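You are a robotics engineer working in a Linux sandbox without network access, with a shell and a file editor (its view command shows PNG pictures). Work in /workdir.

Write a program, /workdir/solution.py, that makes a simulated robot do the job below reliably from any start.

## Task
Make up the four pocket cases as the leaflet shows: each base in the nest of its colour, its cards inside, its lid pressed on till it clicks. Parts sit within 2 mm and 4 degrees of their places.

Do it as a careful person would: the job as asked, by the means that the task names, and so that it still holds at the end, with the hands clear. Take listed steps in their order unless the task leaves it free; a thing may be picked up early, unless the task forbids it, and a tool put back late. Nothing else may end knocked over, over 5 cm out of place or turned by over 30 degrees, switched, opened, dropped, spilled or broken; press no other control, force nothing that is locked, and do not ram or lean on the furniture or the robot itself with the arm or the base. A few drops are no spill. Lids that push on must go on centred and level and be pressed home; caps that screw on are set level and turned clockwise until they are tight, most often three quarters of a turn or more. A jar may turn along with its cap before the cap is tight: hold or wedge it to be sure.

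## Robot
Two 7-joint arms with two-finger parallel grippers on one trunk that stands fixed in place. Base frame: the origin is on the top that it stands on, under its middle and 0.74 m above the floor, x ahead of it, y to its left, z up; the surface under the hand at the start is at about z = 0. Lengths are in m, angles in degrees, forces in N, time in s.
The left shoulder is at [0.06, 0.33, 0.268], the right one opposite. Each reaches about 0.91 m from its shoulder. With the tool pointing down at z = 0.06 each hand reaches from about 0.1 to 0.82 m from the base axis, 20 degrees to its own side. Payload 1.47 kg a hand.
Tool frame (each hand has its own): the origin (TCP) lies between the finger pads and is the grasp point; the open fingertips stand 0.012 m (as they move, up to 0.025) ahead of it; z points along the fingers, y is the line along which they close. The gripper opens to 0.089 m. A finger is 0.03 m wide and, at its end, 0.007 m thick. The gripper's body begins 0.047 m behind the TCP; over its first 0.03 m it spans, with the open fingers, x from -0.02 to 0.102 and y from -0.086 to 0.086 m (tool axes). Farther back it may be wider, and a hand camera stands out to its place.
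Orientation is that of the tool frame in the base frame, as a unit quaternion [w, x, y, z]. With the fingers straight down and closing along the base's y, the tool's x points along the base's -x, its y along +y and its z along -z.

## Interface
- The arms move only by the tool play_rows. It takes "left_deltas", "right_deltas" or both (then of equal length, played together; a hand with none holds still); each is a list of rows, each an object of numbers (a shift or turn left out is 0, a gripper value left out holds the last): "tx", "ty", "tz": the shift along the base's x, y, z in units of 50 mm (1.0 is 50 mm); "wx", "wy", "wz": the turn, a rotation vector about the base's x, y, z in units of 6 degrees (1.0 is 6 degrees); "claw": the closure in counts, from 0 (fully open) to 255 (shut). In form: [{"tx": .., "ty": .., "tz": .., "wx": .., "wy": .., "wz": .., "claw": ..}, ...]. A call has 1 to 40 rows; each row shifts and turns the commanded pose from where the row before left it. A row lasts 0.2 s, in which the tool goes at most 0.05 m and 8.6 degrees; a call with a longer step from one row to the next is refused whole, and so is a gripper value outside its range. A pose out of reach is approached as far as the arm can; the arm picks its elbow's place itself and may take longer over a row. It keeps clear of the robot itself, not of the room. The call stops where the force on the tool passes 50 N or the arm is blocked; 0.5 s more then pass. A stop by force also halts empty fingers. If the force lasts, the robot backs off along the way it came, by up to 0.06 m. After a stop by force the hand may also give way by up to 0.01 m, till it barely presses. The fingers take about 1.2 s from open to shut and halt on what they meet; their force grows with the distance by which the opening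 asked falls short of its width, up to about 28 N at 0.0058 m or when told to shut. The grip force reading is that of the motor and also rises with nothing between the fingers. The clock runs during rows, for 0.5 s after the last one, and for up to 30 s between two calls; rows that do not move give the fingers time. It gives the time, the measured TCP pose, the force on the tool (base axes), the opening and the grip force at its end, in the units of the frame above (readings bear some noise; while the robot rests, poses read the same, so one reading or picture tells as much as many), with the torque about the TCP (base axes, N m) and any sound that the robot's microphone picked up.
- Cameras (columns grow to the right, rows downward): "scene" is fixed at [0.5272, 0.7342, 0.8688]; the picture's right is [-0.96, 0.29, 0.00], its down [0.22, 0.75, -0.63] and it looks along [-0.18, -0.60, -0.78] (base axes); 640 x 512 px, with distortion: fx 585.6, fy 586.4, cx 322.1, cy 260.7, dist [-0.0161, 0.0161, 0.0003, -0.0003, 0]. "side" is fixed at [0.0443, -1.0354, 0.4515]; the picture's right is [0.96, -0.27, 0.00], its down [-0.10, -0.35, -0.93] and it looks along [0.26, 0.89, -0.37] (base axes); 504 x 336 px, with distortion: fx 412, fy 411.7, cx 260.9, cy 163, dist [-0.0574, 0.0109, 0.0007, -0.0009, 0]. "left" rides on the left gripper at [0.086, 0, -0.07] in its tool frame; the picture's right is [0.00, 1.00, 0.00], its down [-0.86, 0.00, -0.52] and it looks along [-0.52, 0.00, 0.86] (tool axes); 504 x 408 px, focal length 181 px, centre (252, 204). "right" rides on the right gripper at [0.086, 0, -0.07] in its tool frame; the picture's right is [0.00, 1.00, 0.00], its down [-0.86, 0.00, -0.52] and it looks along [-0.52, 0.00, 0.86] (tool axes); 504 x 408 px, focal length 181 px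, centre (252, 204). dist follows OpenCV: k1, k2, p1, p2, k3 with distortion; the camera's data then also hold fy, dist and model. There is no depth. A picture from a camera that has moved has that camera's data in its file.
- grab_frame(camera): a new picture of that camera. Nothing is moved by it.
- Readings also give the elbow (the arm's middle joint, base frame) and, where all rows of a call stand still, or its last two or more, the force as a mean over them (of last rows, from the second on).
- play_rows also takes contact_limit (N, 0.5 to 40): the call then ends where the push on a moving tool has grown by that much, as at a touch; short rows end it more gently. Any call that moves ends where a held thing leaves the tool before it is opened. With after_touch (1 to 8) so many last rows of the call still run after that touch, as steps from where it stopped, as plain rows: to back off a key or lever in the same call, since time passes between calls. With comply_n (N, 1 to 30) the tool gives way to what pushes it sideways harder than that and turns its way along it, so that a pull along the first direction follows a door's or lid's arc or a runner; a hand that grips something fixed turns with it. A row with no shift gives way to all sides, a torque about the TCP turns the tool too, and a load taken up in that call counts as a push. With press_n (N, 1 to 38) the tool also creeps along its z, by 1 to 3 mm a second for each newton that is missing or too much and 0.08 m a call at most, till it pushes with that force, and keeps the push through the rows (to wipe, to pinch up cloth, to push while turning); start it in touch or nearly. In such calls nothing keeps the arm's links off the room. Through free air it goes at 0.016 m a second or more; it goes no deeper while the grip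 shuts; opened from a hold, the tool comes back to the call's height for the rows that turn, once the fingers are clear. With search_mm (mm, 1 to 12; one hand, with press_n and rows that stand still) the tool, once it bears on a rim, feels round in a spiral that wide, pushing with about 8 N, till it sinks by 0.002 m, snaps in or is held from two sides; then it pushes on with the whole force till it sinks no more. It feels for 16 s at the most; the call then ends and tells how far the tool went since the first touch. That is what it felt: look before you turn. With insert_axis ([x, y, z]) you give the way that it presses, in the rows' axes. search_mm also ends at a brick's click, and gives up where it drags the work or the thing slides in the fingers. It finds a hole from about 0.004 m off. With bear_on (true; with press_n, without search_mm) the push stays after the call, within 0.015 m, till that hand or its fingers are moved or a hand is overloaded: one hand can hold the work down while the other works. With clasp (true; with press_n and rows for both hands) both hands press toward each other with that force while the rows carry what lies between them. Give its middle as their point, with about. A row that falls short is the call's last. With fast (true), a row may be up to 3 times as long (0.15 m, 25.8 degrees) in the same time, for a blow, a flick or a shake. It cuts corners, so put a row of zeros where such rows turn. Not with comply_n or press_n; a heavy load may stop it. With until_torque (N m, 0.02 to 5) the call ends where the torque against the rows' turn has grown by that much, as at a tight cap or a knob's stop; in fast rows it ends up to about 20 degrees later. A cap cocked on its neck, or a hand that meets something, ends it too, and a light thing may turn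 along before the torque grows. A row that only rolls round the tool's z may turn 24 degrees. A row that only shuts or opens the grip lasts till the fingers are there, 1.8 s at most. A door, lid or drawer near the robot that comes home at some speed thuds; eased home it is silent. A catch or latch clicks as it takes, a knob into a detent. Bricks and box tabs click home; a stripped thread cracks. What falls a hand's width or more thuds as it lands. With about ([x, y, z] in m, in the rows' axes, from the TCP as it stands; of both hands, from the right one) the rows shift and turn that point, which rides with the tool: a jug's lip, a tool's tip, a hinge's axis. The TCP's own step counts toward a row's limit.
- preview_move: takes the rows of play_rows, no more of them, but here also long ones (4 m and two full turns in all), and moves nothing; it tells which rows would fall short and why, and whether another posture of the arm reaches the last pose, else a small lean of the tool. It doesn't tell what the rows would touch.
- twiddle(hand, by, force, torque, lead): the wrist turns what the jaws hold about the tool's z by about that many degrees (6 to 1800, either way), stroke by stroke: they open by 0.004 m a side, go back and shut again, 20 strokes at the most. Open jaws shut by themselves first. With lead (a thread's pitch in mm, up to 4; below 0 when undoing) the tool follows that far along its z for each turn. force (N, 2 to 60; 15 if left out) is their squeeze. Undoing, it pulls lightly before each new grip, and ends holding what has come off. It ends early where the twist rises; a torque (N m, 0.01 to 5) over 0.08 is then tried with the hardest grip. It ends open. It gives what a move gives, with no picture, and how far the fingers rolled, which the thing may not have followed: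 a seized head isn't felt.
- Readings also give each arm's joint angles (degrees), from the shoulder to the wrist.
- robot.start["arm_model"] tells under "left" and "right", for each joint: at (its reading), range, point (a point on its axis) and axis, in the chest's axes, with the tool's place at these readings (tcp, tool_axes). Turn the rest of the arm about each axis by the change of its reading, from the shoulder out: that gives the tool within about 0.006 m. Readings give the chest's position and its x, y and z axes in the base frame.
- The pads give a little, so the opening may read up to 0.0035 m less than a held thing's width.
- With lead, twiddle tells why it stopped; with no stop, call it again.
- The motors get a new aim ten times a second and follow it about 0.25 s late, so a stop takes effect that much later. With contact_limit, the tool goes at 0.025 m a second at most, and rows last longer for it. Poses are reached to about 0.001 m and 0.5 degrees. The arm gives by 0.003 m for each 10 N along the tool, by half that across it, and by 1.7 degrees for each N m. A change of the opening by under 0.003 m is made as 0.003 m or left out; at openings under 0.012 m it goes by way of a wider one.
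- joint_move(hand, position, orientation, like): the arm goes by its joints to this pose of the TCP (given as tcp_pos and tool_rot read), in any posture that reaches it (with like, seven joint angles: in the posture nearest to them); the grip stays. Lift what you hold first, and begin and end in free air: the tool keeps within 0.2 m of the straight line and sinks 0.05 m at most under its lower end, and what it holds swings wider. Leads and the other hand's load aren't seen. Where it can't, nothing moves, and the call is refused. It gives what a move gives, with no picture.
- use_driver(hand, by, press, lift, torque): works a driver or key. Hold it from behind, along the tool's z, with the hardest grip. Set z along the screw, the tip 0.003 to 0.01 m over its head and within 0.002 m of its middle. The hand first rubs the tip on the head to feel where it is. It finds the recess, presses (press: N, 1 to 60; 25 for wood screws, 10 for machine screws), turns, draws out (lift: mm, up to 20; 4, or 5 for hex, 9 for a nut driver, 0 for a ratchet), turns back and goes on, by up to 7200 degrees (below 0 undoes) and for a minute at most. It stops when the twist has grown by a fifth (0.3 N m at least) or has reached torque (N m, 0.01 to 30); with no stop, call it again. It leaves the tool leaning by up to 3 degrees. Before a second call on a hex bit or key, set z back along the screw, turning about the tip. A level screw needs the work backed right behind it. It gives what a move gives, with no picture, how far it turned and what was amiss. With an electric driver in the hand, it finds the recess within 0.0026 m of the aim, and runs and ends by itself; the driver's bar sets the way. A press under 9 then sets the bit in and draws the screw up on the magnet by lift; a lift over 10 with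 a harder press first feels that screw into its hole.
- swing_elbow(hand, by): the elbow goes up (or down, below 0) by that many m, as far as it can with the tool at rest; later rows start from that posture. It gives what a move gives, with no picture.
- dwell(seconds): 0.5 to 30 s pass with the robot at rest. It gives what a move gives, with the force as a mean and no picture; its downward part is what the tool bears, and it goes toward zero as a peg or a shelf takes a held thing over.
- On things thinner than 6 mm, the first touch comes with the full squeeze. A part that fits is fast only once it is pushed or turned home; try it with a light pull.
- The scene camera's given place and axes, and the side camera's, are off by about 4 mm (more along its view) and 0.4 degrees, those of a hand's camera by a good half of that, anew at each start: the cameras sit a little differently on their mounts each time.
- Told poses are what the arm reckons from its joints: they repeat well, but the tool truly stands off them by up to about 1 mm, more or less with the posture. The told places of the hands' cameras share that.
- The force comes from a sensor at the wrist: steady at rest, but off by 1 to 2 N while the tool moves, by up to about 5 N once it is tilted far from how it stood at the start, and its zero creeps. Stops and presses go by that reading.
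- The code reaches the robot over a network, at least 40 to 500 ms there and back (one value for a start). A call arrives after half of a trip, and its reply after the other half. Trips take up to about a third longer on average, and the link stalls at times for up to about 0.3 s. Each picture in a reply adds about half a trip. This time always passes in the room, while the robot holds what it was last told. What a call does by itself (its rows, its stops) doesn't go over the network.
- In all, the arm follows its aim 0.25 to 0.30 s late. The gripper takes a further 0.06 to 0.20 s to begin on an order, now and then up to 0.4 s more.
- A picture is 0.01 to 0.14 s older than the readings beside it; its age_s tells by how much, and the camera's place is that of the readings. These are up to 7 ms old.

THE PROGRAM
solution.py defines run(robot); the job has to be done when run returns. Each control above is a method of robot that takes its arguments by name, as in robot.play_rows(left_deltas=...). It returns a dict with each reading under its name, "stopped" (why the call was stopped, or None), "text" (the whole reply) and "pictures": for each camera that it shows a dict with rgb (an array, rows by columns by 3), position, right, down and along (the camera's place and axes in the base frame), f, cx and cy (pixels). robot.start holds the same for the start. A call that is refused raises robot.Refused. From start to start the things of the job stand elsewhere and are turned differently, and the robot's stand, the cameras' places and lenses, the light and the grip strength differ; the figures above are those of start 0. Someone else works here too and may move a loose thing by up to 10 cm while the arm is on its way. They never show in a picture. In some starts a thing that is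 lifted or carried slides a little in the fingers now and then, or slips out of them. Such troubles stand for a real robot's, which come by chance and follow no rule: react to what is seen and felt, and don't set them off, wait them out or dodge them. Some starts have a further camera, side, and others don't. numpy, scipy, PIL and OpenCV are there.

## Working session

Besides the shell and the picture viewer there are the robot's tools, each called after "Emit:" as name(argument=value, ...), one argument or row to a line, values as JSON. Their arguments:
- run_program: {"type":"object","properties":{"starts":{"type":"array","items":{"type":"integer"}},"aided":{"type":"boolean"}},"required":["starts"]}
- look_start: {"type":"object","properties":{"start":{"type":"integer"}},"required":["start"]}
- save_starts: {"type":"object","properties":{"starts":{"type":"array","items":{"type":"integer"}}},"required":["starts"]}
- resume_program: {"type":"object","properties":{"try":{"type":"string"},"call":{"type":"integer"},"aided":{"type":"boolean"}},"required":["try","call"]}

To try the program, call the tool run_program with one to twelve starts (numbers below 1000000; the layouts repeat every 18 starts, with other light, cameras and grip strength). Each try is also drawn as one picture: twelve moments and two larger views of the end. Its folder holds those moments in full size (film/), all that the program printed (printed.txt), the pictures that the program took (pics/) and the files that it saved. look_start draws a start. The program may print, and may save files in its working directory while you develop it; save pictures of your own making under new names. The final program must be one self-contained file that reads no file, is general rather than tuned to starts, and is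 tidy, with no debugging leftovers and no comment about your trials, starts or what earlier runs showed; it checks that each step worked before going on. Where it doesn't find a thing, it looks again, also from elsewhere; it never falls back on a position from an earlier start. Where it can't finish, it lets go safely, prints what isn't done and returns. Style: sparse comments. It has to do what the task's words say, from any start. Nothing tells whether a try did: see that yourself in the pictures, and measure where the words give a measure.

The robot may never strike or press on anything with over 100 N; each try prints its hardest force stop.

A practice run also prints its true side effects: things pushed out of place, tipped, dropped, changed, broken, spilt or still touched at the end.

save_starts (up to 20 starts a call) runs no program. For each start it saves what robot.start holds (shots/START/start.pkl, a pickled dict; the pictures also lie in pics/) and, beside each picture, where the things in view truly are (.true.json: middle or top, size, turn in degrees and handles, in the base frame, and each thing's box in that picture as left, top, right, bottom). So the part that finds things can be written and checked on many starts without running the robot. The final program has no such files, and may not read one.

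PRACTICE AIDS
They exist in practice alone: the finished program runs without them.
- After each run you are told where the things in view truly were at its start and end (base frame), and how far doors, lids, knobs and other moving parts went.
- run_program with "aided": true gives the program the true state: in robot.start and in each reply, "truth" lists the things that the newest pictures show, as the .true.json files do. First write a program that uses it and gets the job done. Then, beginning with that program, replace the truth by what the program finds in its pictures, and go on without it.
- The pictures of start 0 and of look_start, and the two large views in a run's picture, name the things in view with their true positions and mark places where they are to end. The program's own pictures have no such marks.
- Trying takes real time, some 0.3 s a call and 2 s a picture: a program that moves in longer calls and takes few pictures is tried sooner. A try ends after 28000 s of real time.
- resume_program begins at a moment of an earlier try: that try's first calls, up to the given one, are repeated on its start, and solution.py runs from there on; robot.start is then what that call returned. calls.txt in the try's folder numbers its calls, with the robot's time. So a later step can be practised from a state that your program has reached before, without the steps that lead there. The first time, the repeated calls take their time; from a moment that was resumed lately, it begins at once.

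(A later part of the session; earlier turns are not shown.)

```bash
cd /workdir; cat src/a_head.py src/e_job.py
```

```text
"""Makes up four pocket cases: bases into their nests, card packs into the bases, lids pressed on."""
import itertools
from collections import namedtuple

import cv2
import numpy as np
from scipy.ndimage import gaussian_filter1d
from scipy.optimize import least_squares
from scipy.spatial import ConvexHull
from scipy.spatial.transform import Rotation

MM = 0.001
DEG = np.pi / 180

(OTHER, HIDDEN, TABLE, BOARD, BAND, RED, BLUE, GREEN, BLACK, WHITE, YELLOW, PINK, TEAL) = range(13)
COLOUR_NAMES = {RED: "red", BLUE: "blue", GREEN: "green", BLACK: "black",
                WHITE: "white", YELLOW: "yellow", PINK: "pink", TEAL: "teal"}

# The leaflet's order. The jig's x points to the leaflet, as does the banded end of each pack.
CARDS = {RED: WHITE, BLUE: YELLOW, GREEN: PINK, BLACK: TEAL}
NESTS = {RED: (0.062, 0.052), BLUE: (0.062, -0.052), GREEN: (-0.062, 0.052), BLACK: (-0.062, -0.052)}
JIG_SIZE = (0.248, 0.216, 0.014)
NEST_FLOOR = 0.010
DOT_RADIUS = 0.0198
STRIPE_SIZE = (0.080, 0.012)
STRIPE_Y = 0.0951
BAND_X = (0.019, 0.035)
LEAFLET_WIDTH, LEAFLET_SLANT, LEAFLET_LEAN = 0.42, 0.306, 30

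# profile: (inset, height) up the side, and likewise the edges that show within the outline on a near
# and a far side; grip: width in the fingers; tip: height of the fingertips above the foot;
# entry and seat: height of the foot where the part meets its place and where it is home; proud: by how much
# it may stand above that when it has been let down.
Shape = namedtuple("Shape", "name size profile near_edges far_edges grip tip entry seat proud")
BASE = Shape("base", (0.0984, 0.0585, 0.017), ((0.0002, 0), (0.0002, 0.005), (0.0019, 0.0163)),
             ((0.0018, 0.0166), (0.0039, 0.017)), ((0.004, 0.0055),), grip=0.055, tip=0.0075, entry=0.014, seat=0.010, proud=0.0013)
PACK = Shape("card pack", (0.090, 0.050, 0.022), ((0, 0), (0, 0.022)),
             ((0, 0.022),), (), grip=0.050, tip=0.0145, entry=0.027, seat=0.0145, proud=0.0015)
LID = Shape("lid", (0.0983, 0.0584, 0.025), ((0.0003, 0), (0, 0.023), (0.0026, 0.025)),
            ((0.0008, 0.0225),), (), grip=0.059, tip=0.008, entry=0.027, seat=0.015, proud=0.006)
SIDEWAYS = {shape: shape._replace(size=(length, height, width), profile=((0, 0), (0, width)), near_edges=(),
                                  far_edges=(), grip=height, tip=width - 0.014)
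            for shape in (BASE, PACK, LID) for length, width, height in [shape.size]}
FLAT, UPSIDE_DOWN, ASKEW, ON_SIDE = range(4)

# A hand's frame has its origin at the TCP, z up the wrist and x away from the camera.
HAND_TO_TOOL = np.diag([-1.0, 1.0, -1.0, 1.0])
CAMERA_PLACE = np.array([-0.0858, 0.0, 0.07])
CAMERA_TILT = 31.2
FULL_OPENING = 0.0888
SHOULDERS = {"left": np.array([0.06, 0.33]), "right": np.array([0.06, -0.33])}
SHOULDER_HEIGHT = 0.268
WRIST = 0.247
STRIDE, TURN_STRIDE = 0.045, 8
LOOK_HEIGHT = 0.045


# ---------------------------------------------------------------- geometry

def frame(x=0.0, y=0.0, z=0.0, yaw=0.0, pitch=0.0, roll=0.0):
    pose = np.eye(4)
    pose[:3, :3] = Rotation.from_euler("ZYX", [yaw, pitch, roll], degrees=True).as_matrix()
    pose[:3, 3] = x, y, z
    return pose


def from_vector(vector):
    """Poses from rows of shift and rotation vector."""
    vector = np.asarray(vector, float)
    pose = np.zeros(vector.shape[:-1] + (4, 4))
    pose[..., :3, :3] = Rotation.from_rotvec(vector[..., 3:]).as_matrix()
    pose[..., :3, 3] = vector[..., :3]
    pose[..., 3, 3] = 1
    return pose


def to_vector(pose):
    return np.r_[pose[:3, 3], Rotation.from_matrix(pose[:3, :3]).as_rotvec()]


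def relative(origin, pose):
    return np.linalg.inv(origin) @ pose


def transform(pose, points):
    return points @ np.swapaxes(pose[..., :3, :3], -1, -2) + pose[..., None, :3, 3]


def heading(pose):
    return np.degrees(np.arctan2(-pose[0, 1], pose[1, 1]))


def tilt(pose):
    return np.degrees(np.arccos(np.clip(pose[2, 2], -1, 1)))


def apart(one, other):
    return np.linalg.norm(one[:2, 3] - other[:2, 3])


def wrap(angle, period=360):
    return (angle + period / 2) % period - period / 2


def grid(xs, ys, zs):
    return np.array(list(itertools.product(xs, ys, zs)), float)


def corners(size):
    return grid((-size[0] / 2, size[0] / 2), (-size[1] / 2, size[1] / 2), (0, size[2]))


def circle(radius, z, count):
    angles = np.linspace(0, 2 * np.pi, count, endpoint=False)
    return np.c_[radius * np.cos(angles), radius * np.sin(angles), np.full(count, z)]


def slack(x, y, z, roll, pitch, yaw):
    """How far a pose may be off along and about its own axes, from mm and degrees."""
    return np.array([x * MM, y * MM, z * MM, roll * DEG, pitch * DEG, yaw * DEG])


def fingertip(opening):
    """How far the fingertips stand ahead of the TCP; the fingers swing on an arc."""
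    return np.sqrt(0.055 ** 2 - (0.0355 - (FULL_OPENING - opening) / 2) ** 2) - 0.030


# ---------------------------------------------------------------- the job

Grip = namedtuple("Grip", "cost plain pose held width rights", defaults=(False,))
Way = namedtuple("Way", "cost arm grip opening turn", defaults=(None,))


def grips(shape):
    """Ways to take a part: the hand's pose on it, its pose in the shut hand, and the width to straddle."""
    found = []
    for flip, shift, twist, (lean, rise) in itertools.product(
            (0, 180), (0, -11, 11, -22, 22, -33, 33), (0, -10, 10, -20, 20),
            ((0, 0), (-15, 0), (15, 0), (30, 0), (45, 0), (0, 3.5), (0, 8), (0, 12))):
        lowest = (shape.tip if lean == 0 or shape is BASE else 0.004) + rise * MM
        tip = lowest + 0.015 * abs(np.sin(lean * DEG))
        pose, square = (frame(shift * MM, 0, tip, yaw, lean) @ frame(z=fingertip(shape.grip))
                        for yaw in (flip + twist, flip))
        width = shape.size[1] / np.cos(twist * DEG) + 0.03 * abs(np.tan(twist * DEG))
        cost = (shift / 11) ** 2 + abs(lean) / 5 + abs(twist) / 2 + 30 * rise * MM / shape.size[2] / 4
        if lowest < shape.size[2] - (0.007 if twist else 0.0035):
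            found.append(Grip(cost, lean == twist == rise == 0 and abs(shift) < 12, pose, np.linalg.inv(square), width))
    return found


def righting_grips(shape, lie):
    """Grips for a part that lies the wrong way. Their held pose is where it comes to lie when it has been
    stood on an edge, leaning past its balance, and let go."""
    length, width, height = shape.size
    found = []
    if lie == ON_SIDE:
        for grip, side in itertools.product(grips(SIDEWAYS[shape]), (-1, 1)):
            fall = frame(0, side * height / 2, roll=side * 40) @ frame(0, side * width / 2)
            found += [grip._replace(held=grip.held @ fall, rights=True)] * grip.plain
    else:
        for flip in (0, 180):
            pose = frame(yaw=flip) @ frame(length / 2 - 0.014, 0, 0.0165, pitch=55) @ frame(z=fingertip(width))
            edge = frame(yaw=flip) @ frame(-length / 2, 0, height, pitch=120 if shape is LID else 113)
            found.append(Grip(0, False, pose, relative(pose, edge @ frame(-length / 2, yaw=180 + flip)), width, True))
    return found


def has_room(hand, opening, boxes, gap):
    points = transform(hand, hand_points(opening))
    tall = [box for box in boxes if box.size[2] > 0.06]
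    return clearance(points, boxes) > gap and clearance(points, tall) > gap + 0.004


def colour_of(shape, case):
    return CARDS[case] if shape is PACK else case


ORDER = (BASE, PACK, LID)
GRIPS = {shape: grips(shape) for shape in ORDER}
RIGHTING_GRIPS = {(shape, lie): righting_grips(shape, lie) for shape in ORDER for lie in (ON_SIDE, UPSIDE_DOWN)}
PROBES = np.vstack([[(0, 0, 0)], circle(1.2 * MM, 0, 6)[[0, 3, 1, 4, 2, 5]], circle(2.4 * MM, 0, 8)])


class Job:
    def __init__(self, robot):
        self.robot = robot
        self.arms = [Arm(robot, side) for side in SHOULDERS]
        self.bench = None
        self.active = None
        self.shut = set()
        self.doubt = None  # shape, colour and rough place of a part that needs a closer look
        self.places, self.awkward, self.missed, self.troubled = {}, [], [], set()
        self.caution = dict.fromkeys(self.arms, 0)

    # ------------------------------------------------------------ getting about

    def rest(self, arm, start):
        """A pose aside, far enough out that the arm's elbow doesn't lean toward the other arm."""
        twist = np.clip(arm.stance(start)[3], 30, 330)
        rests = arm.poses([(arm.outward * bearing, distance, 0.15, twist, 0, 0)
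                           for bearing in (78, 55, 35, 15, -5) for distance in (0.42, 0.35, 0.28)])
        gaps = clearance(transform(rests, arm.points()), self.bench.tall())
        return rests[np.argmax(np.minimum(gaps, 0.04))]

    def park(self, arm):
        arm.travel(self.rest(arm, arm.aim), self.bench.in_the_way())

    def use(self, arm):
        """Gives the arm the bench to itself."""
        if arm is not self.active:
            self.park(self.other(arm))
            self.active = arm

    def other(self, arm):
        return self.arms[1 - self.arms.index(arm)]

    def go(self, arm, pose, opening=None):
        """Travels there if the arm can and has a way back, and tells whether it did."""
        self.use(arm)
        boxes = self.bench.in_the_way()
        path, back = (arm.route(*ends, arm.points(), boxes) for ends in ((arm.aim, pose), (pose, self.rest(arm, pose))))
        if path is None or back is None or not arm.allows(path):
            return False
        try:
            arm.travel(pose, boxes, opening)
        except FellShort:
            return False
        return True

    # ------------------------------------------------------------ looking

    def look(self, arm, view=None):
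        view = view or arm.view()
        other = self.other(arm)
        covers = [transform(other.pose, other.points())]
        if arm.load:
            covers.append(transform(view.hand @ arm.load.pose, corners(arm.load.shape.size)))
        if view.camera[2, 2] < -0.5:
            self.bench.observe(view, covers)
        return view

    def find_bench(self):
        views = [arm.view(self.robot.start) for arm in self.arms]
        lookouts = [(arm, twist) for twist in (120, 240, 60, 300) for arm in self.arms]
        while True:
            jig = find_jig(views)
            leaflet = None if jig is None else find_leaflet(views, jig)
            if leaflet is not None:
                break
            if not lookouts:
                raise Trouble("the jig and the leaflet weren't found")
            arm, twist = lookouts.pop(0)
            arm.travel(arm.poses([(-15 * arm.outward, 0.25, 0.36, twist, 0, 0)])[0], ROBOT_BOXES)
            views.append(arm.view())
        self.bench = Bench(jig, leaflet)
        for arm, view in zip(self.arms, views):
            arm.jig = jig
            self.look(arm, view)

    def calibrate(self, arm):
        """Looks at the jig from several sides, to learn how the camera sits on the hand."""
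        way = self.bench.jig[:2, 3] - arm.shoulder
        bearing, distance = np.degrees(np.arctan2(way[1], way[0])), min(np.linalg.norm(way), 0.58)
        twists = [65, 180, 295, 240, 120]
        if arm.stance(arm.aim)[3] > 180:
            twists = [360 - twist for twist in twists]
        for twist in twists:
            pose = arm.poses([(bearing, distance, 0.16, twist, 0, 0)])[0] @ frame(-0.015)
            if len(arm.sightings) < 3 and self.go(arm, pose, FULL_OPENING):
                view = arm.view()
                fit = fit_jig(view, arm.jig)
                if fit.support > 0.5:
                    arm.sightings.append((view.told, relative(view.camera, fit.pose), fit.information))
                    arm.jig, arm.mount = calibrate(arm.sightings, arm.jig, arm.mount)
                    view.camera = view.told @ from_vector(arm.mount)
                say("calib", arm.side, round(fit.support, 2), brief(arm.jig), (arm.mount / slack(1, 1, 1, 1, 1, 1)).round(1))  #D
                self.look(arm, view)
        if len(arm.sightings) < 2:
            raise Trouble(f"the {arm.side} camera couldn't get a view of the jig")
        self.bench.jig = arm.jig

    def trip(self, arm, pose):
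        """Roughly how much trouble it is for the arm to get there."""
        return np.abs(arm.stance(pose) - arm.stance(arm.aim)) @ (1 / 150, 2, 0, 1 / 200, 0, 0) + (arm is not self.active)

    def inspect(self, place, count):
        """Close views of a place on the bench, from sides that differ, and the arms that took them."""
        tall, takers, views = self.bench.tall(), [], []
        poses = np.array([frame(*place, z, yaw) @ frame(x, y) for z in (0.12, 0.2) for yaw in range(0, 360, 30)
                          for x, y in ((-0.02, 0.08), (-0.02, -0.08), (-0.03, 0), (0.07, 0))])
        sights = np.linspace(transform(poses, CAMERA_PLACE[None])[:, 0], (*place, 0.03), 8, axis=1)
        clear = (clearance(transform(poses, hand_points(FULL_OPENING)), tall) > 0.02) & (clearance(sights, tall) > 0)
        lookouts = [(arm, pose, sight[0]) for arm in self.arms for pose, sight in zip(poses[clear], sights[clear])
                    if arm.strain(pose) < np.inf]

        def cost(index):
            arm, pose, eye = lookouts[index]
            sameness = sum(max(0.14 - np.linalg.norm((eye - view.camera[:3, 3])[:2]), 0) for view in views)
            return 2 * self.trip(arm, pose) + arm.strain(pose) / 2 + 20 * pose[2, 3] + 50 * sameness

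        for _ in range(count + 8):
            if lookouts and len(views) < count:
                arm, pose, _ = lookouts.pop(min(range(len(lookouts)), key=cost))
                if self.go(arm, pose, FULL_OPENING):
                    views.append(arm.view())
                    takers.append(arm)
        return takers, views

    def track_down(self, shape, colour, place):
        """Looks closely for a part round that place; it may lie askew on the jig or on other parts."""
        bench = self.bench
        takers, views = self.inspect(place, 3)
        bench.forget(colour, place)
        spots = grid(*(np.arange(-0.14, 0.141, 0.01) + middle for middle in place), [0.025])
        alike = [thing.box for thing in bench.things if thing.colour == colour and thing.weight > 1]
        spots = spots[clearance(spots[:, None] * (1, 1, 0), alike + bench.tall()) > 0.005]
        upright, sideways = (find_stray(views, spots, model, colour) for model in (shape, SIDEWAYS[shape]))
        lie, pose = (ON_SIDE, sideways.pose) if sideways.score > upright.score + 0.1 else (ASKEW, upright.pose)
        if pose is not None:
            bench.forget(colour, pose[:2, 3])
            foot = transform(pose, part_points(shape)) * (1, 1, 0)
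            if lie == ON_SIDE or clearance(foot, bench.around()) < 0.001 or pose[2, 3] > 0.004 or tilt(pose) > 9:
                bench.note(shape, colour, pose, lie)
        for arm, view in zip(takers, views):
            self.look(arm, view)

    def search(self, found, centre):
        """Looks over the table, from the centre outward, until found() or nothing is left to see."""
< truncated lines 329-516 >
...rm, raised(start, LOOK_HEIGHT), 0) and arm.allows(np.array([start, end])):
                arm.set_opening(0)
                arm.move(raised(start, 0.01))
                arm.lower(start[2, 3] - 0.01, 3, 0.003)
                arm.play(arm.rows_along([end @ relative(start, arm.aim)], 0.008) + [{}], press_n=6)
                arm.aim = arm.pose
                say("  dragged", brief(start), brief(end), brief(arm.pose))  #D
                self.bench.things.remove(thing)
                self.doubt = shape, thing.colour, (end @ relative(start, pose))[:2, 3]
                arm.rise(LOOK_HEIGHT)
                return

    def is_upside_down(self, arm, thing, shape):
        """A pack shows it by its face. The others are felt with shut fingers: a base is hollow, a lid is not."""
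        if shape is PACK:
            return is_blank(thing.seen_in, thing.pose)
        start, opening = arm.aim, arm.opening
        arm.set_opening(0)
        arm.move(frame(*thing.pose[:2, 3], 0.032 + fingertip(0), heading(start)))
        arm.lower(0.009 + fingertip(0), 3, 0.003)
        height = arm.pose[2, 3] - fingertip(0)
        say("  felt %.4f" % height)  #D
        arm.rise(0.032 - height)
        arm.move(start, opening)
        return 0.013 < height < 0.021 if shape is BASE else height < 0.013

    def grasp(self, arm, hand, opening, top, least):
        """Goes down round a part whose top is at that height, and shuts the fingers on at least that width."""
        if abs(arm.opening - opening) > 0.003:
            arm.set_opening(opening)
        arm.move(drawn_up(hand, top + 0.004 - transform(hand, hand_points(opening))[:, 2].min()))
        touched = arm.lower(hand[2, 3], 4, 0.004, [hand])
        if touched or arm.pose[2, 3] > hand[2, 3] + 0.002:
            arm.aim = arm.pose
            raise Trouble("the fingers met something") if touched else FellShort("the arm didn't get down to it")
        arm.set_opening(0)
        for _ in range(2):
            if arm.opening > least and arm.pose[2, 3] > hand[2, 3] + 0.002:  # the fingers rode up as it turned
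                say("  rode up", arm.opening, brief(relative(hand, arm.pose), 1000))  #D
                arm.set_opening(arm.opening + 0.008)
                arm.set_opening(0)
        if arm.opening < least:
            raise Trouble("the fingers didn't shut on it")

    def take(self, shape, colour, case):
        """Takes the part up, and tells the turn with which it goes to its seat: None if it has to be taken anew."""
        thing, way, hand = self.approach(shape, colour, case)
        if way.turn is not None and (shape, colour) in self.troubled and self.is_upside_down(way.arm, thing, shape):
            thing.lie = UPSIDE_DOWN
            thing, way, hand = self.approach(shape, colour, case)
        _, arm, grip, opening, turn = way
        least = min(grip.width, shape.grip) - 0.01
        try:
            self.grasp(arm, hand, opening, box_corners(thing.box)[:, 2].max(), least)
            load = Load(shape, colour, grip.held, arm.opening, hand, FLAT if grip.rights or thing.stray else thing.lie)
            if turn is not None and abs(arm.opening - shape.grip) < 0.002:
                load = self.measure(arm, load)
            elif turn is not None and shape is BASE and arm.opening > shape.grip and thing.lid_evidence < 30:
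                thing.lid_evidence, self.doubt = max(thing.lid_evidence, 0) + 30, None
                raise Trouble("it is as wide as a lid")
            else:
                self.awkward.append(thing.pose)
                turn = None
        except Trouble:
            self.missed.append(hand)
            self.release(arm, 0.012 if arm.opening > least else opening)
            raise
        arm.load, self.doubt = load, None
        self.bench.things.remove(thing)
        return turn

    def measure(self, arm, load):
        """The load with its pose in the fingers as a picture shows it, while it still stands on the table."""
        view = arm.view()
        expected = view.hand @ load.pose
        expected = frame(*expected[:2, 3], 0, heading(expected))
        fit = fit_part([view], expected, load.shape, load.colour, slack(1.5, 0.5, 0.3, 0.1, 0.1, 0.5))
        say("  in hand %.4f" % arm.opening, brief(relative(view.hand @ load.pose, fit.pose), 1000), "sup %.2f sc %.2f" % (fit.support, fit.score))  #D
        if fit.score < 0.25:
            raise Trouble("it isn't where it was seen")
        return load._replace(pose=relative(view.hand, fit.pose), view=view, support=fit.support)

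    def release(self, arm, widen=0.012):
        """Opens the fingers a little and draws the hand straight up."""
        arm.load = None
        arm.set_opening(min(arm.opening + widen, FULL_OPENING))
        arm.rise(LOOK_HEIGHT)
        arm.straighten()

    def set_down(self, arm, case):
        """Puts the load on clear table, or else back where it was taken."""
        load, droop = arm.load, 0.015
        spots = (itertools.islice(self.free_spots(arm, load, arm.pose @ load.pose, self.bench.around(), *aim), 4)
                 for aim in ((case, 1.5), (case, 3), (case, 6), ()))
        for spot in itertools.chain(itertools.chain.from_iterable(spots), [load.origin]):
            if not (spot is load.origin and self.is_over(arm, spot) or self.go(arm, raised(spot, LOOK_HEIGHT))):
                continue
            self.look(arm)
            points = transform(spot, arm.points(load.shape.grip + 0.012))
            if spot is not load.origin and clearance(points, self.bench.around()) < 0.004:
                continue
            arm.lower(spot[2, 3] - 0.008, 3, 0.003)
            say("  set down", brief(arm.pose @ load.pose))  #D
            if arm.pose[2, 3] < spot[2, 3] + droop:
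                self.bench.note(load.shape, load.colour, spot @ load.pose, ASKEW if tilt(spot @ load.pose) > 1 else load.lie)
                self.release(arm)
                self.look(arm)
                return
            droop = arm.pose[2, 3] - spot[2, 3] + 0.003  # as early a touch elsewhere means that it hangs askew
            arm.move(raised(spot, LOOK_HEIGHT))
        raise Trouble("there is no clear place to put it down")

    def line_up(self, arm, case, turn):
        """The hand's pose that seats the load, from one picture of both the load and the jig.
        The load has to show there just as it did when it was taken."""
        load, shape, view = arm.load, arm.load.shape, arm.view()
        load.view.camera = view.camera
        pose = fit_part([load.view, view], view.hand @ load.pose, shape, load.colour,
                        slack(2, 0.3, 0.3, 0.1, 0.2, 0.3), 200).pose
        supports = [fit_edges([seen], pose, lambda eye: part_edges(shape, eye), slack(0.2, 0.2, 0.2, 0.1, 0.1, 0.1),
                              (1.25, 1)).support for seen in (load.view, view)]
        covers = [transform(pose, corners(shape.size)), *map(box_corners, self.bench.case_boxes())]
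        jig = fit_edges([view], arm.jig, jig_edges, slack(1.5, 1.5, 0.7, 0.15, 0.15, 0.3), (3, 2, 1.5), covers).pose
        say("  hover jig", brief(relative(arm.jig, jig), 1000), "part", brief(relative(view.hand @ load.pose, pose), 1000), np.round(supports, 2))  #D
        if min(supports) < min(0.6 * max(load.support, *supports), 0.5):
            raise Trouble("it has shifted in the fingers")
        arm.load = load._replace(pose=relative(view.hand, pose))
        seat = frame(*jig[:2, 3], 0, heading(jig)) @ relative(arm.jig, self.seat(arm, shape, case, turn))
        return seat @ np.linalg.inv(arm.load.pose)

    def put_in(self, arm, case, turn):
        shape = arm.load.shape
        seated = self.seat(arm, shape, case, turn) @ np.linalg.inv(arm.load.pose)
        arm.travel(self.hover(shape, seated), self.bench.in_the_way())
        seated = self.line_up(arm, case, turn)
        if JITTER: seated = frame(*np.random.default_rng(len(LOG)).normal(size=2) * JITTER) @ seated  #D
        hover = self.hover(shape, seated)
        arm.move(hover)
        lift = []
        for offset in PROBES:
            above = [raised(seated @ frame(*offset), pose[2, 3] - seated[2, 3]) for pose in lift]
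            arm.lower(seated[2, 3] - 0.003, 3.5, 0.002, lift + above)
            say("  down", (offset * 1000).round(1)[:2], brief(relative(seated, arm.pose), 1000))  #D
            if arm.pose[2, 3] < seated[2, 3] + shape.proud:
                break
            lift = [raised(arm.aim, max(hover[2, 3] - 0.01 - arm.aim[2, 3], 0.002))]
        else:
            arm.move(raised(lift[0], 0.01))
            raise Jammed("it didn't go in")
        self.bench.cases[case].append(shape)
        self.release(arm)
        self.look(arm)

    def count_lid(self, case):
        """Counts the lid as put on if it has come to lie squarely on its case."""
        lid = self.bench.find(LID, case)
        if lid:
            off = relative(self.seat(self.active, LID, case, 0), lid.pose)
            if np.linalg.norm(off[:3, 3]) < 0.005 and tilt(off) < 4 and abs(wrap(heading(off), 180)) < 4:
                self.bench.things.remove(lid)
                self.bench.cases[case].append(LID)
                say("  landed", brief(off, 1000))  #D

    def press(self, case):
        """Presses on the lid's top with the shut fingers till it clicks. A lid that stays high is taken off."""
        tops = [(arm, raised(self.seat(arm, LID, case, turn), LID.size[2] + fingertip(0)))
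                for arm in self.arms for turn in (0, 180)]
        for arm, top in sorted(tops, key=lambda entry: self.trip(*entry)):
            if self.is_over(arm, top) or self.go(arm, raised(top, LOOK_HEIGHT)):
                break
        else:
            raise FellShort("neither hand can get over it")
        arm.set_opening(0)
        heights = []
        for along, force in ((0, 32), (0, 38), (0.022, 32), (-0.022, 32)):
            arm.move(top @ frame(along, 0, 0.008))
            arm.lower(top[2, 3] - 0.02, force, 0.002)
            heights.append(arm.pose[2, 3] - top[2, 3])
            say("  pressed", brief(relative(top, arm.pose), 1000), arm.clicks)  #D
            arm.move(top @ frame(along, 0, 0.025))
            clicked = heights[-1] < 0.004 and (arm.clicks or self.other(arm).clicks)
            if clicked:
                break
        arm.clicks = self.other(arm).clicks = 0
        if not clicked and max(heights) > 0.0018:
            self.bench.cases[case].remove(LID)
            self.track_down(LID, case, top[:2, 3])
            self.take(LID, case, case)
            raise Jammed("it didn't click")
        self.shut.add(case)

    def recover(self, case=None):
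        """Empties the hand, and takes a closer look at a part that has given trouble."""
        arm, load = self.active, self.active.load
        if arm.holds():
            self.set_down(arm, case)
        elif load:
            way_back = (load.origin - arm.pose)[:2, 3]
            place = (arm.pose @ load.pose)[:2, 3] + way_back * 0.05 / max(np.linalg.norm(way_back), 0.1)
            self.doubt, self.places[load.shape, load.colour] = (load.shape, load.colour, place), place
            self.release(arm)
        if self.doubt:
            self.track_down(*self.doubt)
            self.doubt = None

    def add(self, case):
        """Puts the case's next part in, and tells whether that worked. Where a part keeps jamming, the one
        under it is put in anew."""
        parts, jams = self.bench.cases[case], 0
        wanted = min(len(parts) + 1, len(ORDER))
        self.caution, self.missed = dict.fromkeys(self.arms, 0), []
        for _ in range(12):
            shape = ORDER[min(len(parts), wanted - 1)]
            say("==", shape.name, COLOUR_NAMES[case])  #D
            try:
                self.recover(case)
                if shape is LID:
                    self.count_lid(case)
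                if jams >= 2 and 0 < len(parts) < wanted:
                    jams, shape = 0, parts.pop()
                    self.doubt = shape, colour_of(shape, case), self.seat(self.active, shape, case, 0)[:2, 3]
                elif len(parts) < wanted:
                    turn = self.take(shape, colour_of(shape, case), case)
                    if turn is not None:
                        self.put_in(self.active, case, turn)
                if len(parts) == wanted:
                    if shape is LID:
                        self.press(case)
                    return True
            except Trouble as trouble:
                print(f"{COLOUR_NAMES[colour_of(shape, case)]} {shape.name}: {trouble}")
                self.troubled.add((shape, colour_of(shape, case)))
                jams += isinstance(trouble, Jammed)
                self.caution[self.active] += 0.02 * isinstance(trouble, FellShort)
                if isinstance(trouble, NotFound):
                    break
        self.let_go()
        return False

    def let_go(self):
        """Empties the hand: on clear table if it can, or else on whatever is under it."""
        for _ in range(2):
            try:
                return self.recover()
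            except Trouble as trouble:
                print(f"While letting go: {trouble}")
        if self.active.holds():
            self.active.lower(0.02, 3, 0.003)
            self.release(self.active)

    def perform(self):
        self.find_bench()
        for arm in self.arms:
            arm.straighten()
            self.calibrate(arm)
        self.search(self.bench.all_found, self.bench.jig[:2, 3])
        say("things", [(COLOUR_NAMES[t.colour], t.shape.name[0], round(t.weight, 1)) for t in self.bench.things])  #D
        failures = dict.fromkeys(NESTS, 0)

        def rank(case):
            stage = min(len(self.bench.cases[case]), len(ORDER) - 1)
            thing = self.bench.find(ORDER[stage], colour_of(ORDER[stage], case))
            return failures[case], stage, np.linalg.norm(thing.pose[:2, 3] - self.active.shoulder) if thing else np.inf

        while waiting := [case for case in NESTS if case not in self.shut and failures[case] < 2]:
            case = min(waiting, key=rank)
            failures[case] += not self.add(case)

    def finish(self):
        if self.bench and self.active:
            self.let_go()
            self.park(self.active)

    def report(self):
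        for case in NESTS:
            inside = self.bench.cases[case] if self.bench else []
            missing = [shape.name for shape in ORDER if shape not in inside]
            state = "is made up" if case in self.shut else "has its lid on, but not pressed home"
            print(f"The {COLOUR_NAMES[case]} case {'still lacks its ' + ', '.join(missing) if missing else state}.")


def run(robot):
    robot = Logged(robot)  #D
    job = Job(robot)
    for step in (job.perform, job.finish):
        try:
            step()
        except Trouble as trouble:
            print(f"Stopped: {trouble}")
        except Exception: robot.save(); raise  #D
    robot.save()  #D
    job.report()
```

```bash
cd /workdir; sed -n 200,395p src/e_job.py
```

```text
    def search(self, found, centre):
        """Looks over the table, from the centre outward, until found() or nothing is left to see."""
        bench = self.bench
        stances = [(bearing, distance, 0.24, twist, 0, 0) for bearing in range(-100, 101, 25)
                   for distance in (0.28, 0.42, 0.55) for twist in range(45, 316, 45)]
        lookouts = []
        for arm in self.arms:
            poses = arm.poses(stances)
            poses = poses[(clearance(transform(poses, arm.points()), bench.tall()) > 0.03)
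                          & (poses[:, 1, 3] * arm.outward > -0.1)]
            x, y, _ = np.moveaxis(transform(np.linalg.inv(poses), bench.ground), -1, 0)
            in_view = (x > -0.12) & (x < 0.22) & (np.abs(y) < 0.26 + 0.4 * x) & ((x < 0.07) | (np.abs(y) > 0.2))
            lookouts += zip(itertools.repeat(arm), poses, in_view)
        likely = np.exp(-np.linalg.norm(bench.ground[:, :2] - centre, axis=1) / 0.2)

        def worth(index):
            arm, pose, in_view = lookouts[index]
            return np.sum(likely[in_view & bench.unseen]) / (1.5 + self.trip(arm, pose))

        for _ in range(24):
            if found() or not lookouts:
                break
            best = max(range(len(lookouts)), key=worth)
            if worth(best) == 0:
                break
            arm, pose, in_view = lookouts.pop(best)
            if self.go(arm, pose):
                self.look(arm)
                likely[in_view] *= 0.3
                say("lookout", arm.side, arm.stance(pose)[:4].round(2), len(bench.things))  #D

    def locate(self, shape, colour):
        bench = self.bench
        last = self.places.get((shape, colour), bench.jig[:2, 3])
        for afresh in (False, True):
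            if bench.find(shape, colour) is None:
                bench.unseen |= afresh
                self.search(lambda: bench.find(shape, colour), last)
            for place in last + circle(0.13, 0, 5)[:, :2] if afresh else (last, bench.jig[:2, 3]):
                if bench.find(shape, colour) is None:
                    self.track_down(shape, colour, place)
        thing = bench.find(shape, colour)
        if thing is None:
            raise NotFound("it wasn't found")
        self.places[shape, colour] = thing.pose[:2, 3]
        return thing

    # ------------------------------------------------------------ planning

    def seat(self, arm, shape, case, turn):
        return arm.jig @ frame(*NESTS[case], shape.seat, turn)

    def hover(self, shape, seated):
        """The hand's pose over its seated one, from which the part clears what is in the nest."""
        below = PACK.seat + PACK.size[2] if shape is LID else shape.entry
        return raised(seated, below + 0.012 - shape.seat)

    def takes(self, pose, grips, boxes):
        """The ways in which a part at this pose can be taken."""
        near = [box for box in boxes if clearance(pose[None, :3, 3] * (1, 1, 0), [box]) < 0.3] + [Box(frame(), (4, 4, 0))]
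        for grip in grips:
            hand = pose @ grip.pose
            strains = {arm: arm.strain(hand) for arm in self.arms}
            if min(strains.values()) < np.inf and has_room(hand, grip.width, near, 0.001):
                for play in (0.016, 0.01, 0.006):
                    if has_room(hand, grip.width + play, near, 0.0025):
                        yield from (Way(grip.cost + (0.016 - play) * 250 + strain, arm, grip, grip.width + play)
                                    for arm, strain in strains.items() if strain < np.inf)
                        break

    def direct_ways(self, pose, shape, case, boxes):
        """The ways to bring a part from this pose straight to its seat."""
        for way in self.takes(pose, [grip for grip in GRIPS[shape] if grip.plain], boxes):
            arm, hand = way.arm, pose @ way.grip.pose
            for turn in (0,) if shape is PACK else (0, 180):
                seated = self.seat(arm, shape, case, turn) @ way.grip.pose
                if arm.strain(seated) < np.inf and has_room(seated, shape.grip + 0.012, self.bench.tall(), 0.004):
                    swing = abs(arm.stance(seated)[3] - arm.stance(hand)[3])
                    yield way._replace(cost=way.cost + arm.strain(seated) / 2 + swing / 200, turn=turn)

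    def free_spots(self, arm, load, near, boxes, case=None, limit=np.inf):
        """Hand poses, well apart, that set the load down on clear table, from where it can go to its case."""
        shape, shunned = load.shape, list(self.awkward)
        spots = self.bench.ground[clearance(self.bench.ground[:, None] * (1, 1, 0), boxes) > 0.05]
        vectors = grid(range(len(spots)), [0], np.arange(0, 360, 30) * DEG)
        vectors = np.c_[spots[vectors[:, 0].astype(int), :2], np.zeros((len(vectors), 3)), vectors[:, 2]]
        turns = np.abs(wrap(vectors[:, 5] / DEG - heading(near)))
        order = np.argsort(np.linalg.norm(vectors[:, :2] - near[:2, 3], axis=1) + turns / 1500)
        outline, fingers = part_points(shape), hand_points(min(shape.grip + 0.03, FULL_OPENING))
        for pose in from_vector(vectors[order]):
            hand = pose @ np.linalg.inv(load.pose)
            if any(apart(pose, other) < 0.05 for other in shunned) or arm.strain(hand) > min(limit, 3):
                continue
            points = np.vstack([transform(pose, outline), transform(hand, fingers)])
            onward = (self.direct_ways(pose, shape, case, boxes) if load.lie == FLAT
                      else self.takes(pose, RIGHTING_GRIPS[shape, load.lie], boxes))
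            if (self.bench.on_table(points[:len(outline)]) and clearance(points, boxes) > 0.015
                    and (case is None or any(way.cost < limit for way in onward))):
                shunned.append(pose)
                yield hand

    def plan(self, thing, shape, case):
        """How to take the part next: for its seat, or to set it down where it can be taken for that."""
        pose, boxes = thing.fits[shape].pose, self.bench.around(thing)

        def cost(way):
            arm, hand = way.arm, pose @ way.grip.pose
            trip = abs(arm.stance(hand)[3] - arm.stance(arm.aim)[3]) / 150
            is_there = arm is self.active and self.is_over(arm, hand)
            misses = sum(np.abs((hand - other) * (0, 0, 0.05, 1)).max() < 0.006 for other in self.missed)
            purpose = 5 * (way.turn is None) - 10 * way.grip.rights
            return way.cost + purpose + trip + (arm is not self.active) - 2 * is_there + 3 * misses

        caution = dict(self.caution)
        grips = RIGHTING_GRIPS.get((shape, thing.lie), []) + GRIPS[shape] * (thing.lie != ON_SIDE)
        ways = list(self.takes(pose, grips, boxes))
        if thing.lie == FLAT and not self.bench.on_jig(pose, shape):
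            ways += self.direct_ways(pose, shape, case, boxes)
        ways.sort(key=cost)
        ways = (way for way in ways if way.arm.strain(pose @ way.grip.pose, caution[way.arm]) < np.inf)
        for way in itertools.islice(ways, 24):
            load = Load(shape, thing.colour, way.grip.held)
            if way.turn is None:
                ends = itertools.islice(self.free_spots(way.arm, load, pose, boxes), 2)
            else:
                ends = [self.seat(way.arm, shape, case, way.turn) @ way.grip.pose]
            if any(self.works(way, load, pose, end) for end in ends):
                return way
            caution[way.arm] += 0.005
        return None

    def works(self, way, load, pose, end):
        """Whether the arm can go and take the load from that pose, and carry it till the hand is at the end pose."""
        arm, hand, boxes = way.arm, pose @ way.grip.pose, self.bench.in_the_way()
        self.use(arm)
        paths = [arm.route(arm.aim, raised(hand, LOOK_HEIGHT), arm.points(way.opening), boxes), hand[None],
                 arm.route(hand, raised(end, 0.03), arm.points(load.shape.grip, load), boxes), end[None]]
        return all(path is not None for path in paths) and arm.allows(*paths)

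    @staticmethod
    def is_over(arm, hand):
        return apart(hand, arm.aim) < 0.02 and np.linalg.norm(to_vector(relative(hand, arm.aim))[3:]) < 12 * DEG

    # ------------------------------------------------------------ handling

    def approach(self, shape, colour, case):
        """Brings a hand over the part, until a look from there agrees with the plan."""
        way = view = None
        for looks in range(6):
            thing = self.locate(shape, colour)
            pose = thing.fits[shape].pose
            self.doubt = shape, colour, pose[:2, 3]
            if way and (thing.stray or thing.seen_in is view and (way.turn is not None or looks > 1)):
                hand = pose @ way.grip.pose
                if (self.is_over(way.arm, hand) and has_room(hand, way.opening, self.bench.around(thing), 0.0012)
                        and (way.arm.strain(hand) < 1 or way.arm.allows(hand[None]))):
                    return thing, way, hand
            way = self.plan(thing, shape, case)
            if way is None:
                if thing.weight > 2 and thing.lie in (FLAT, ASKEW):
                    self.drag(thing, shape)
                raise Trouble("neither hand can take it as it lies")
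            say("plan", way.arm.side, brief(pose), "grip", brief(way.grip.pose, 1000), round(way.opening, 3), "turn", way.turn, "ev %.1f w %.1f" % (thing.lid_evidence, thing.weight), way.arm.stance(pose @ way.grip.pose)[[0, 1, 3]].round(2))  #D
            way.arm.travel(raised(pose @ way.grip.pose, LOOK_HEIGHT), self.bench.in_the_way(), way.opening)
            view = self.look(way.arm)
        raise Trouble("it couldn't be approached")

    def drag(self, thing, shape):
        """Slides a part that is hemmed in to where it can be taken, with the shut fingers pressed on it."""
        pose, boxes = thing.fits[shape].pose, self.bench.around(thing)
        outline = transform(pose, part_points(shape))
        least = min(clearance(outline, boxes), 0.003) - 0.003
        plain = [grip for grip in GRIPS[shape] if grip.plain]
        height = 0.0045 if shape is BASE else shape.size[2]
        options = []
        for shift in np.vstack([circle(length, 0, 16) for length in (0.025, 0.05, 0.08, 0.12)]):
            swept = outline + np.linspace(0, shift, 9)[:, None]
            gaps = clearance(swept, boxes)
            if gaps.min() > least and self.bench.on_table(swept[-1]):
                ease = min((way.cost for way in self.takes(frame(*shift) @ pose, plain, boxes)), default=30)
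                options.append((ease + 30 * np.linalg.norm(shift) - 200 * min(gaps[-1], 0.03), shift))
        hands = [frame(*transform(pose, np.array([(along, 0, height)]))[0], heading(pose) + yaw, lean)
                 @ frame(z=fingertip(0) + 0.015 * np.tan(lean * DEG))
                 for lean in (0, 25) for along in (0, -0.022, 0.022) for yaw in (0, 180, 90, 270)]
        tries = ((arm, hand, frame(*shift) @ hand) for _, shift in sorted(options, key=lambda option: option[0])[:4]
                 for hand in hands for arm in self.arms)
        tries = ((arm, *ends) for arm, *ends in tries
                 if all(arm.strain(end) < 6 and has_room(end, 0, boxes, 0.002) for end in ends))
        for arm, start, end in itertools.islice(tries, 8):
            if self.go(arm, raised(start, LOOK_HEIGHT), 0) and arm.allows(np.array([start, end])):
                arm.set_opening(0)
                arm.move(raised(start, 0.01))
                arm.lower(start[2, 3] - 0.01, 3, 0.003)
                arm.play(arm.rows_along([end @ relative(start, arm.aim)], 0.008) + [{}], press_n=6)
                arm.aim = arm.pose
```

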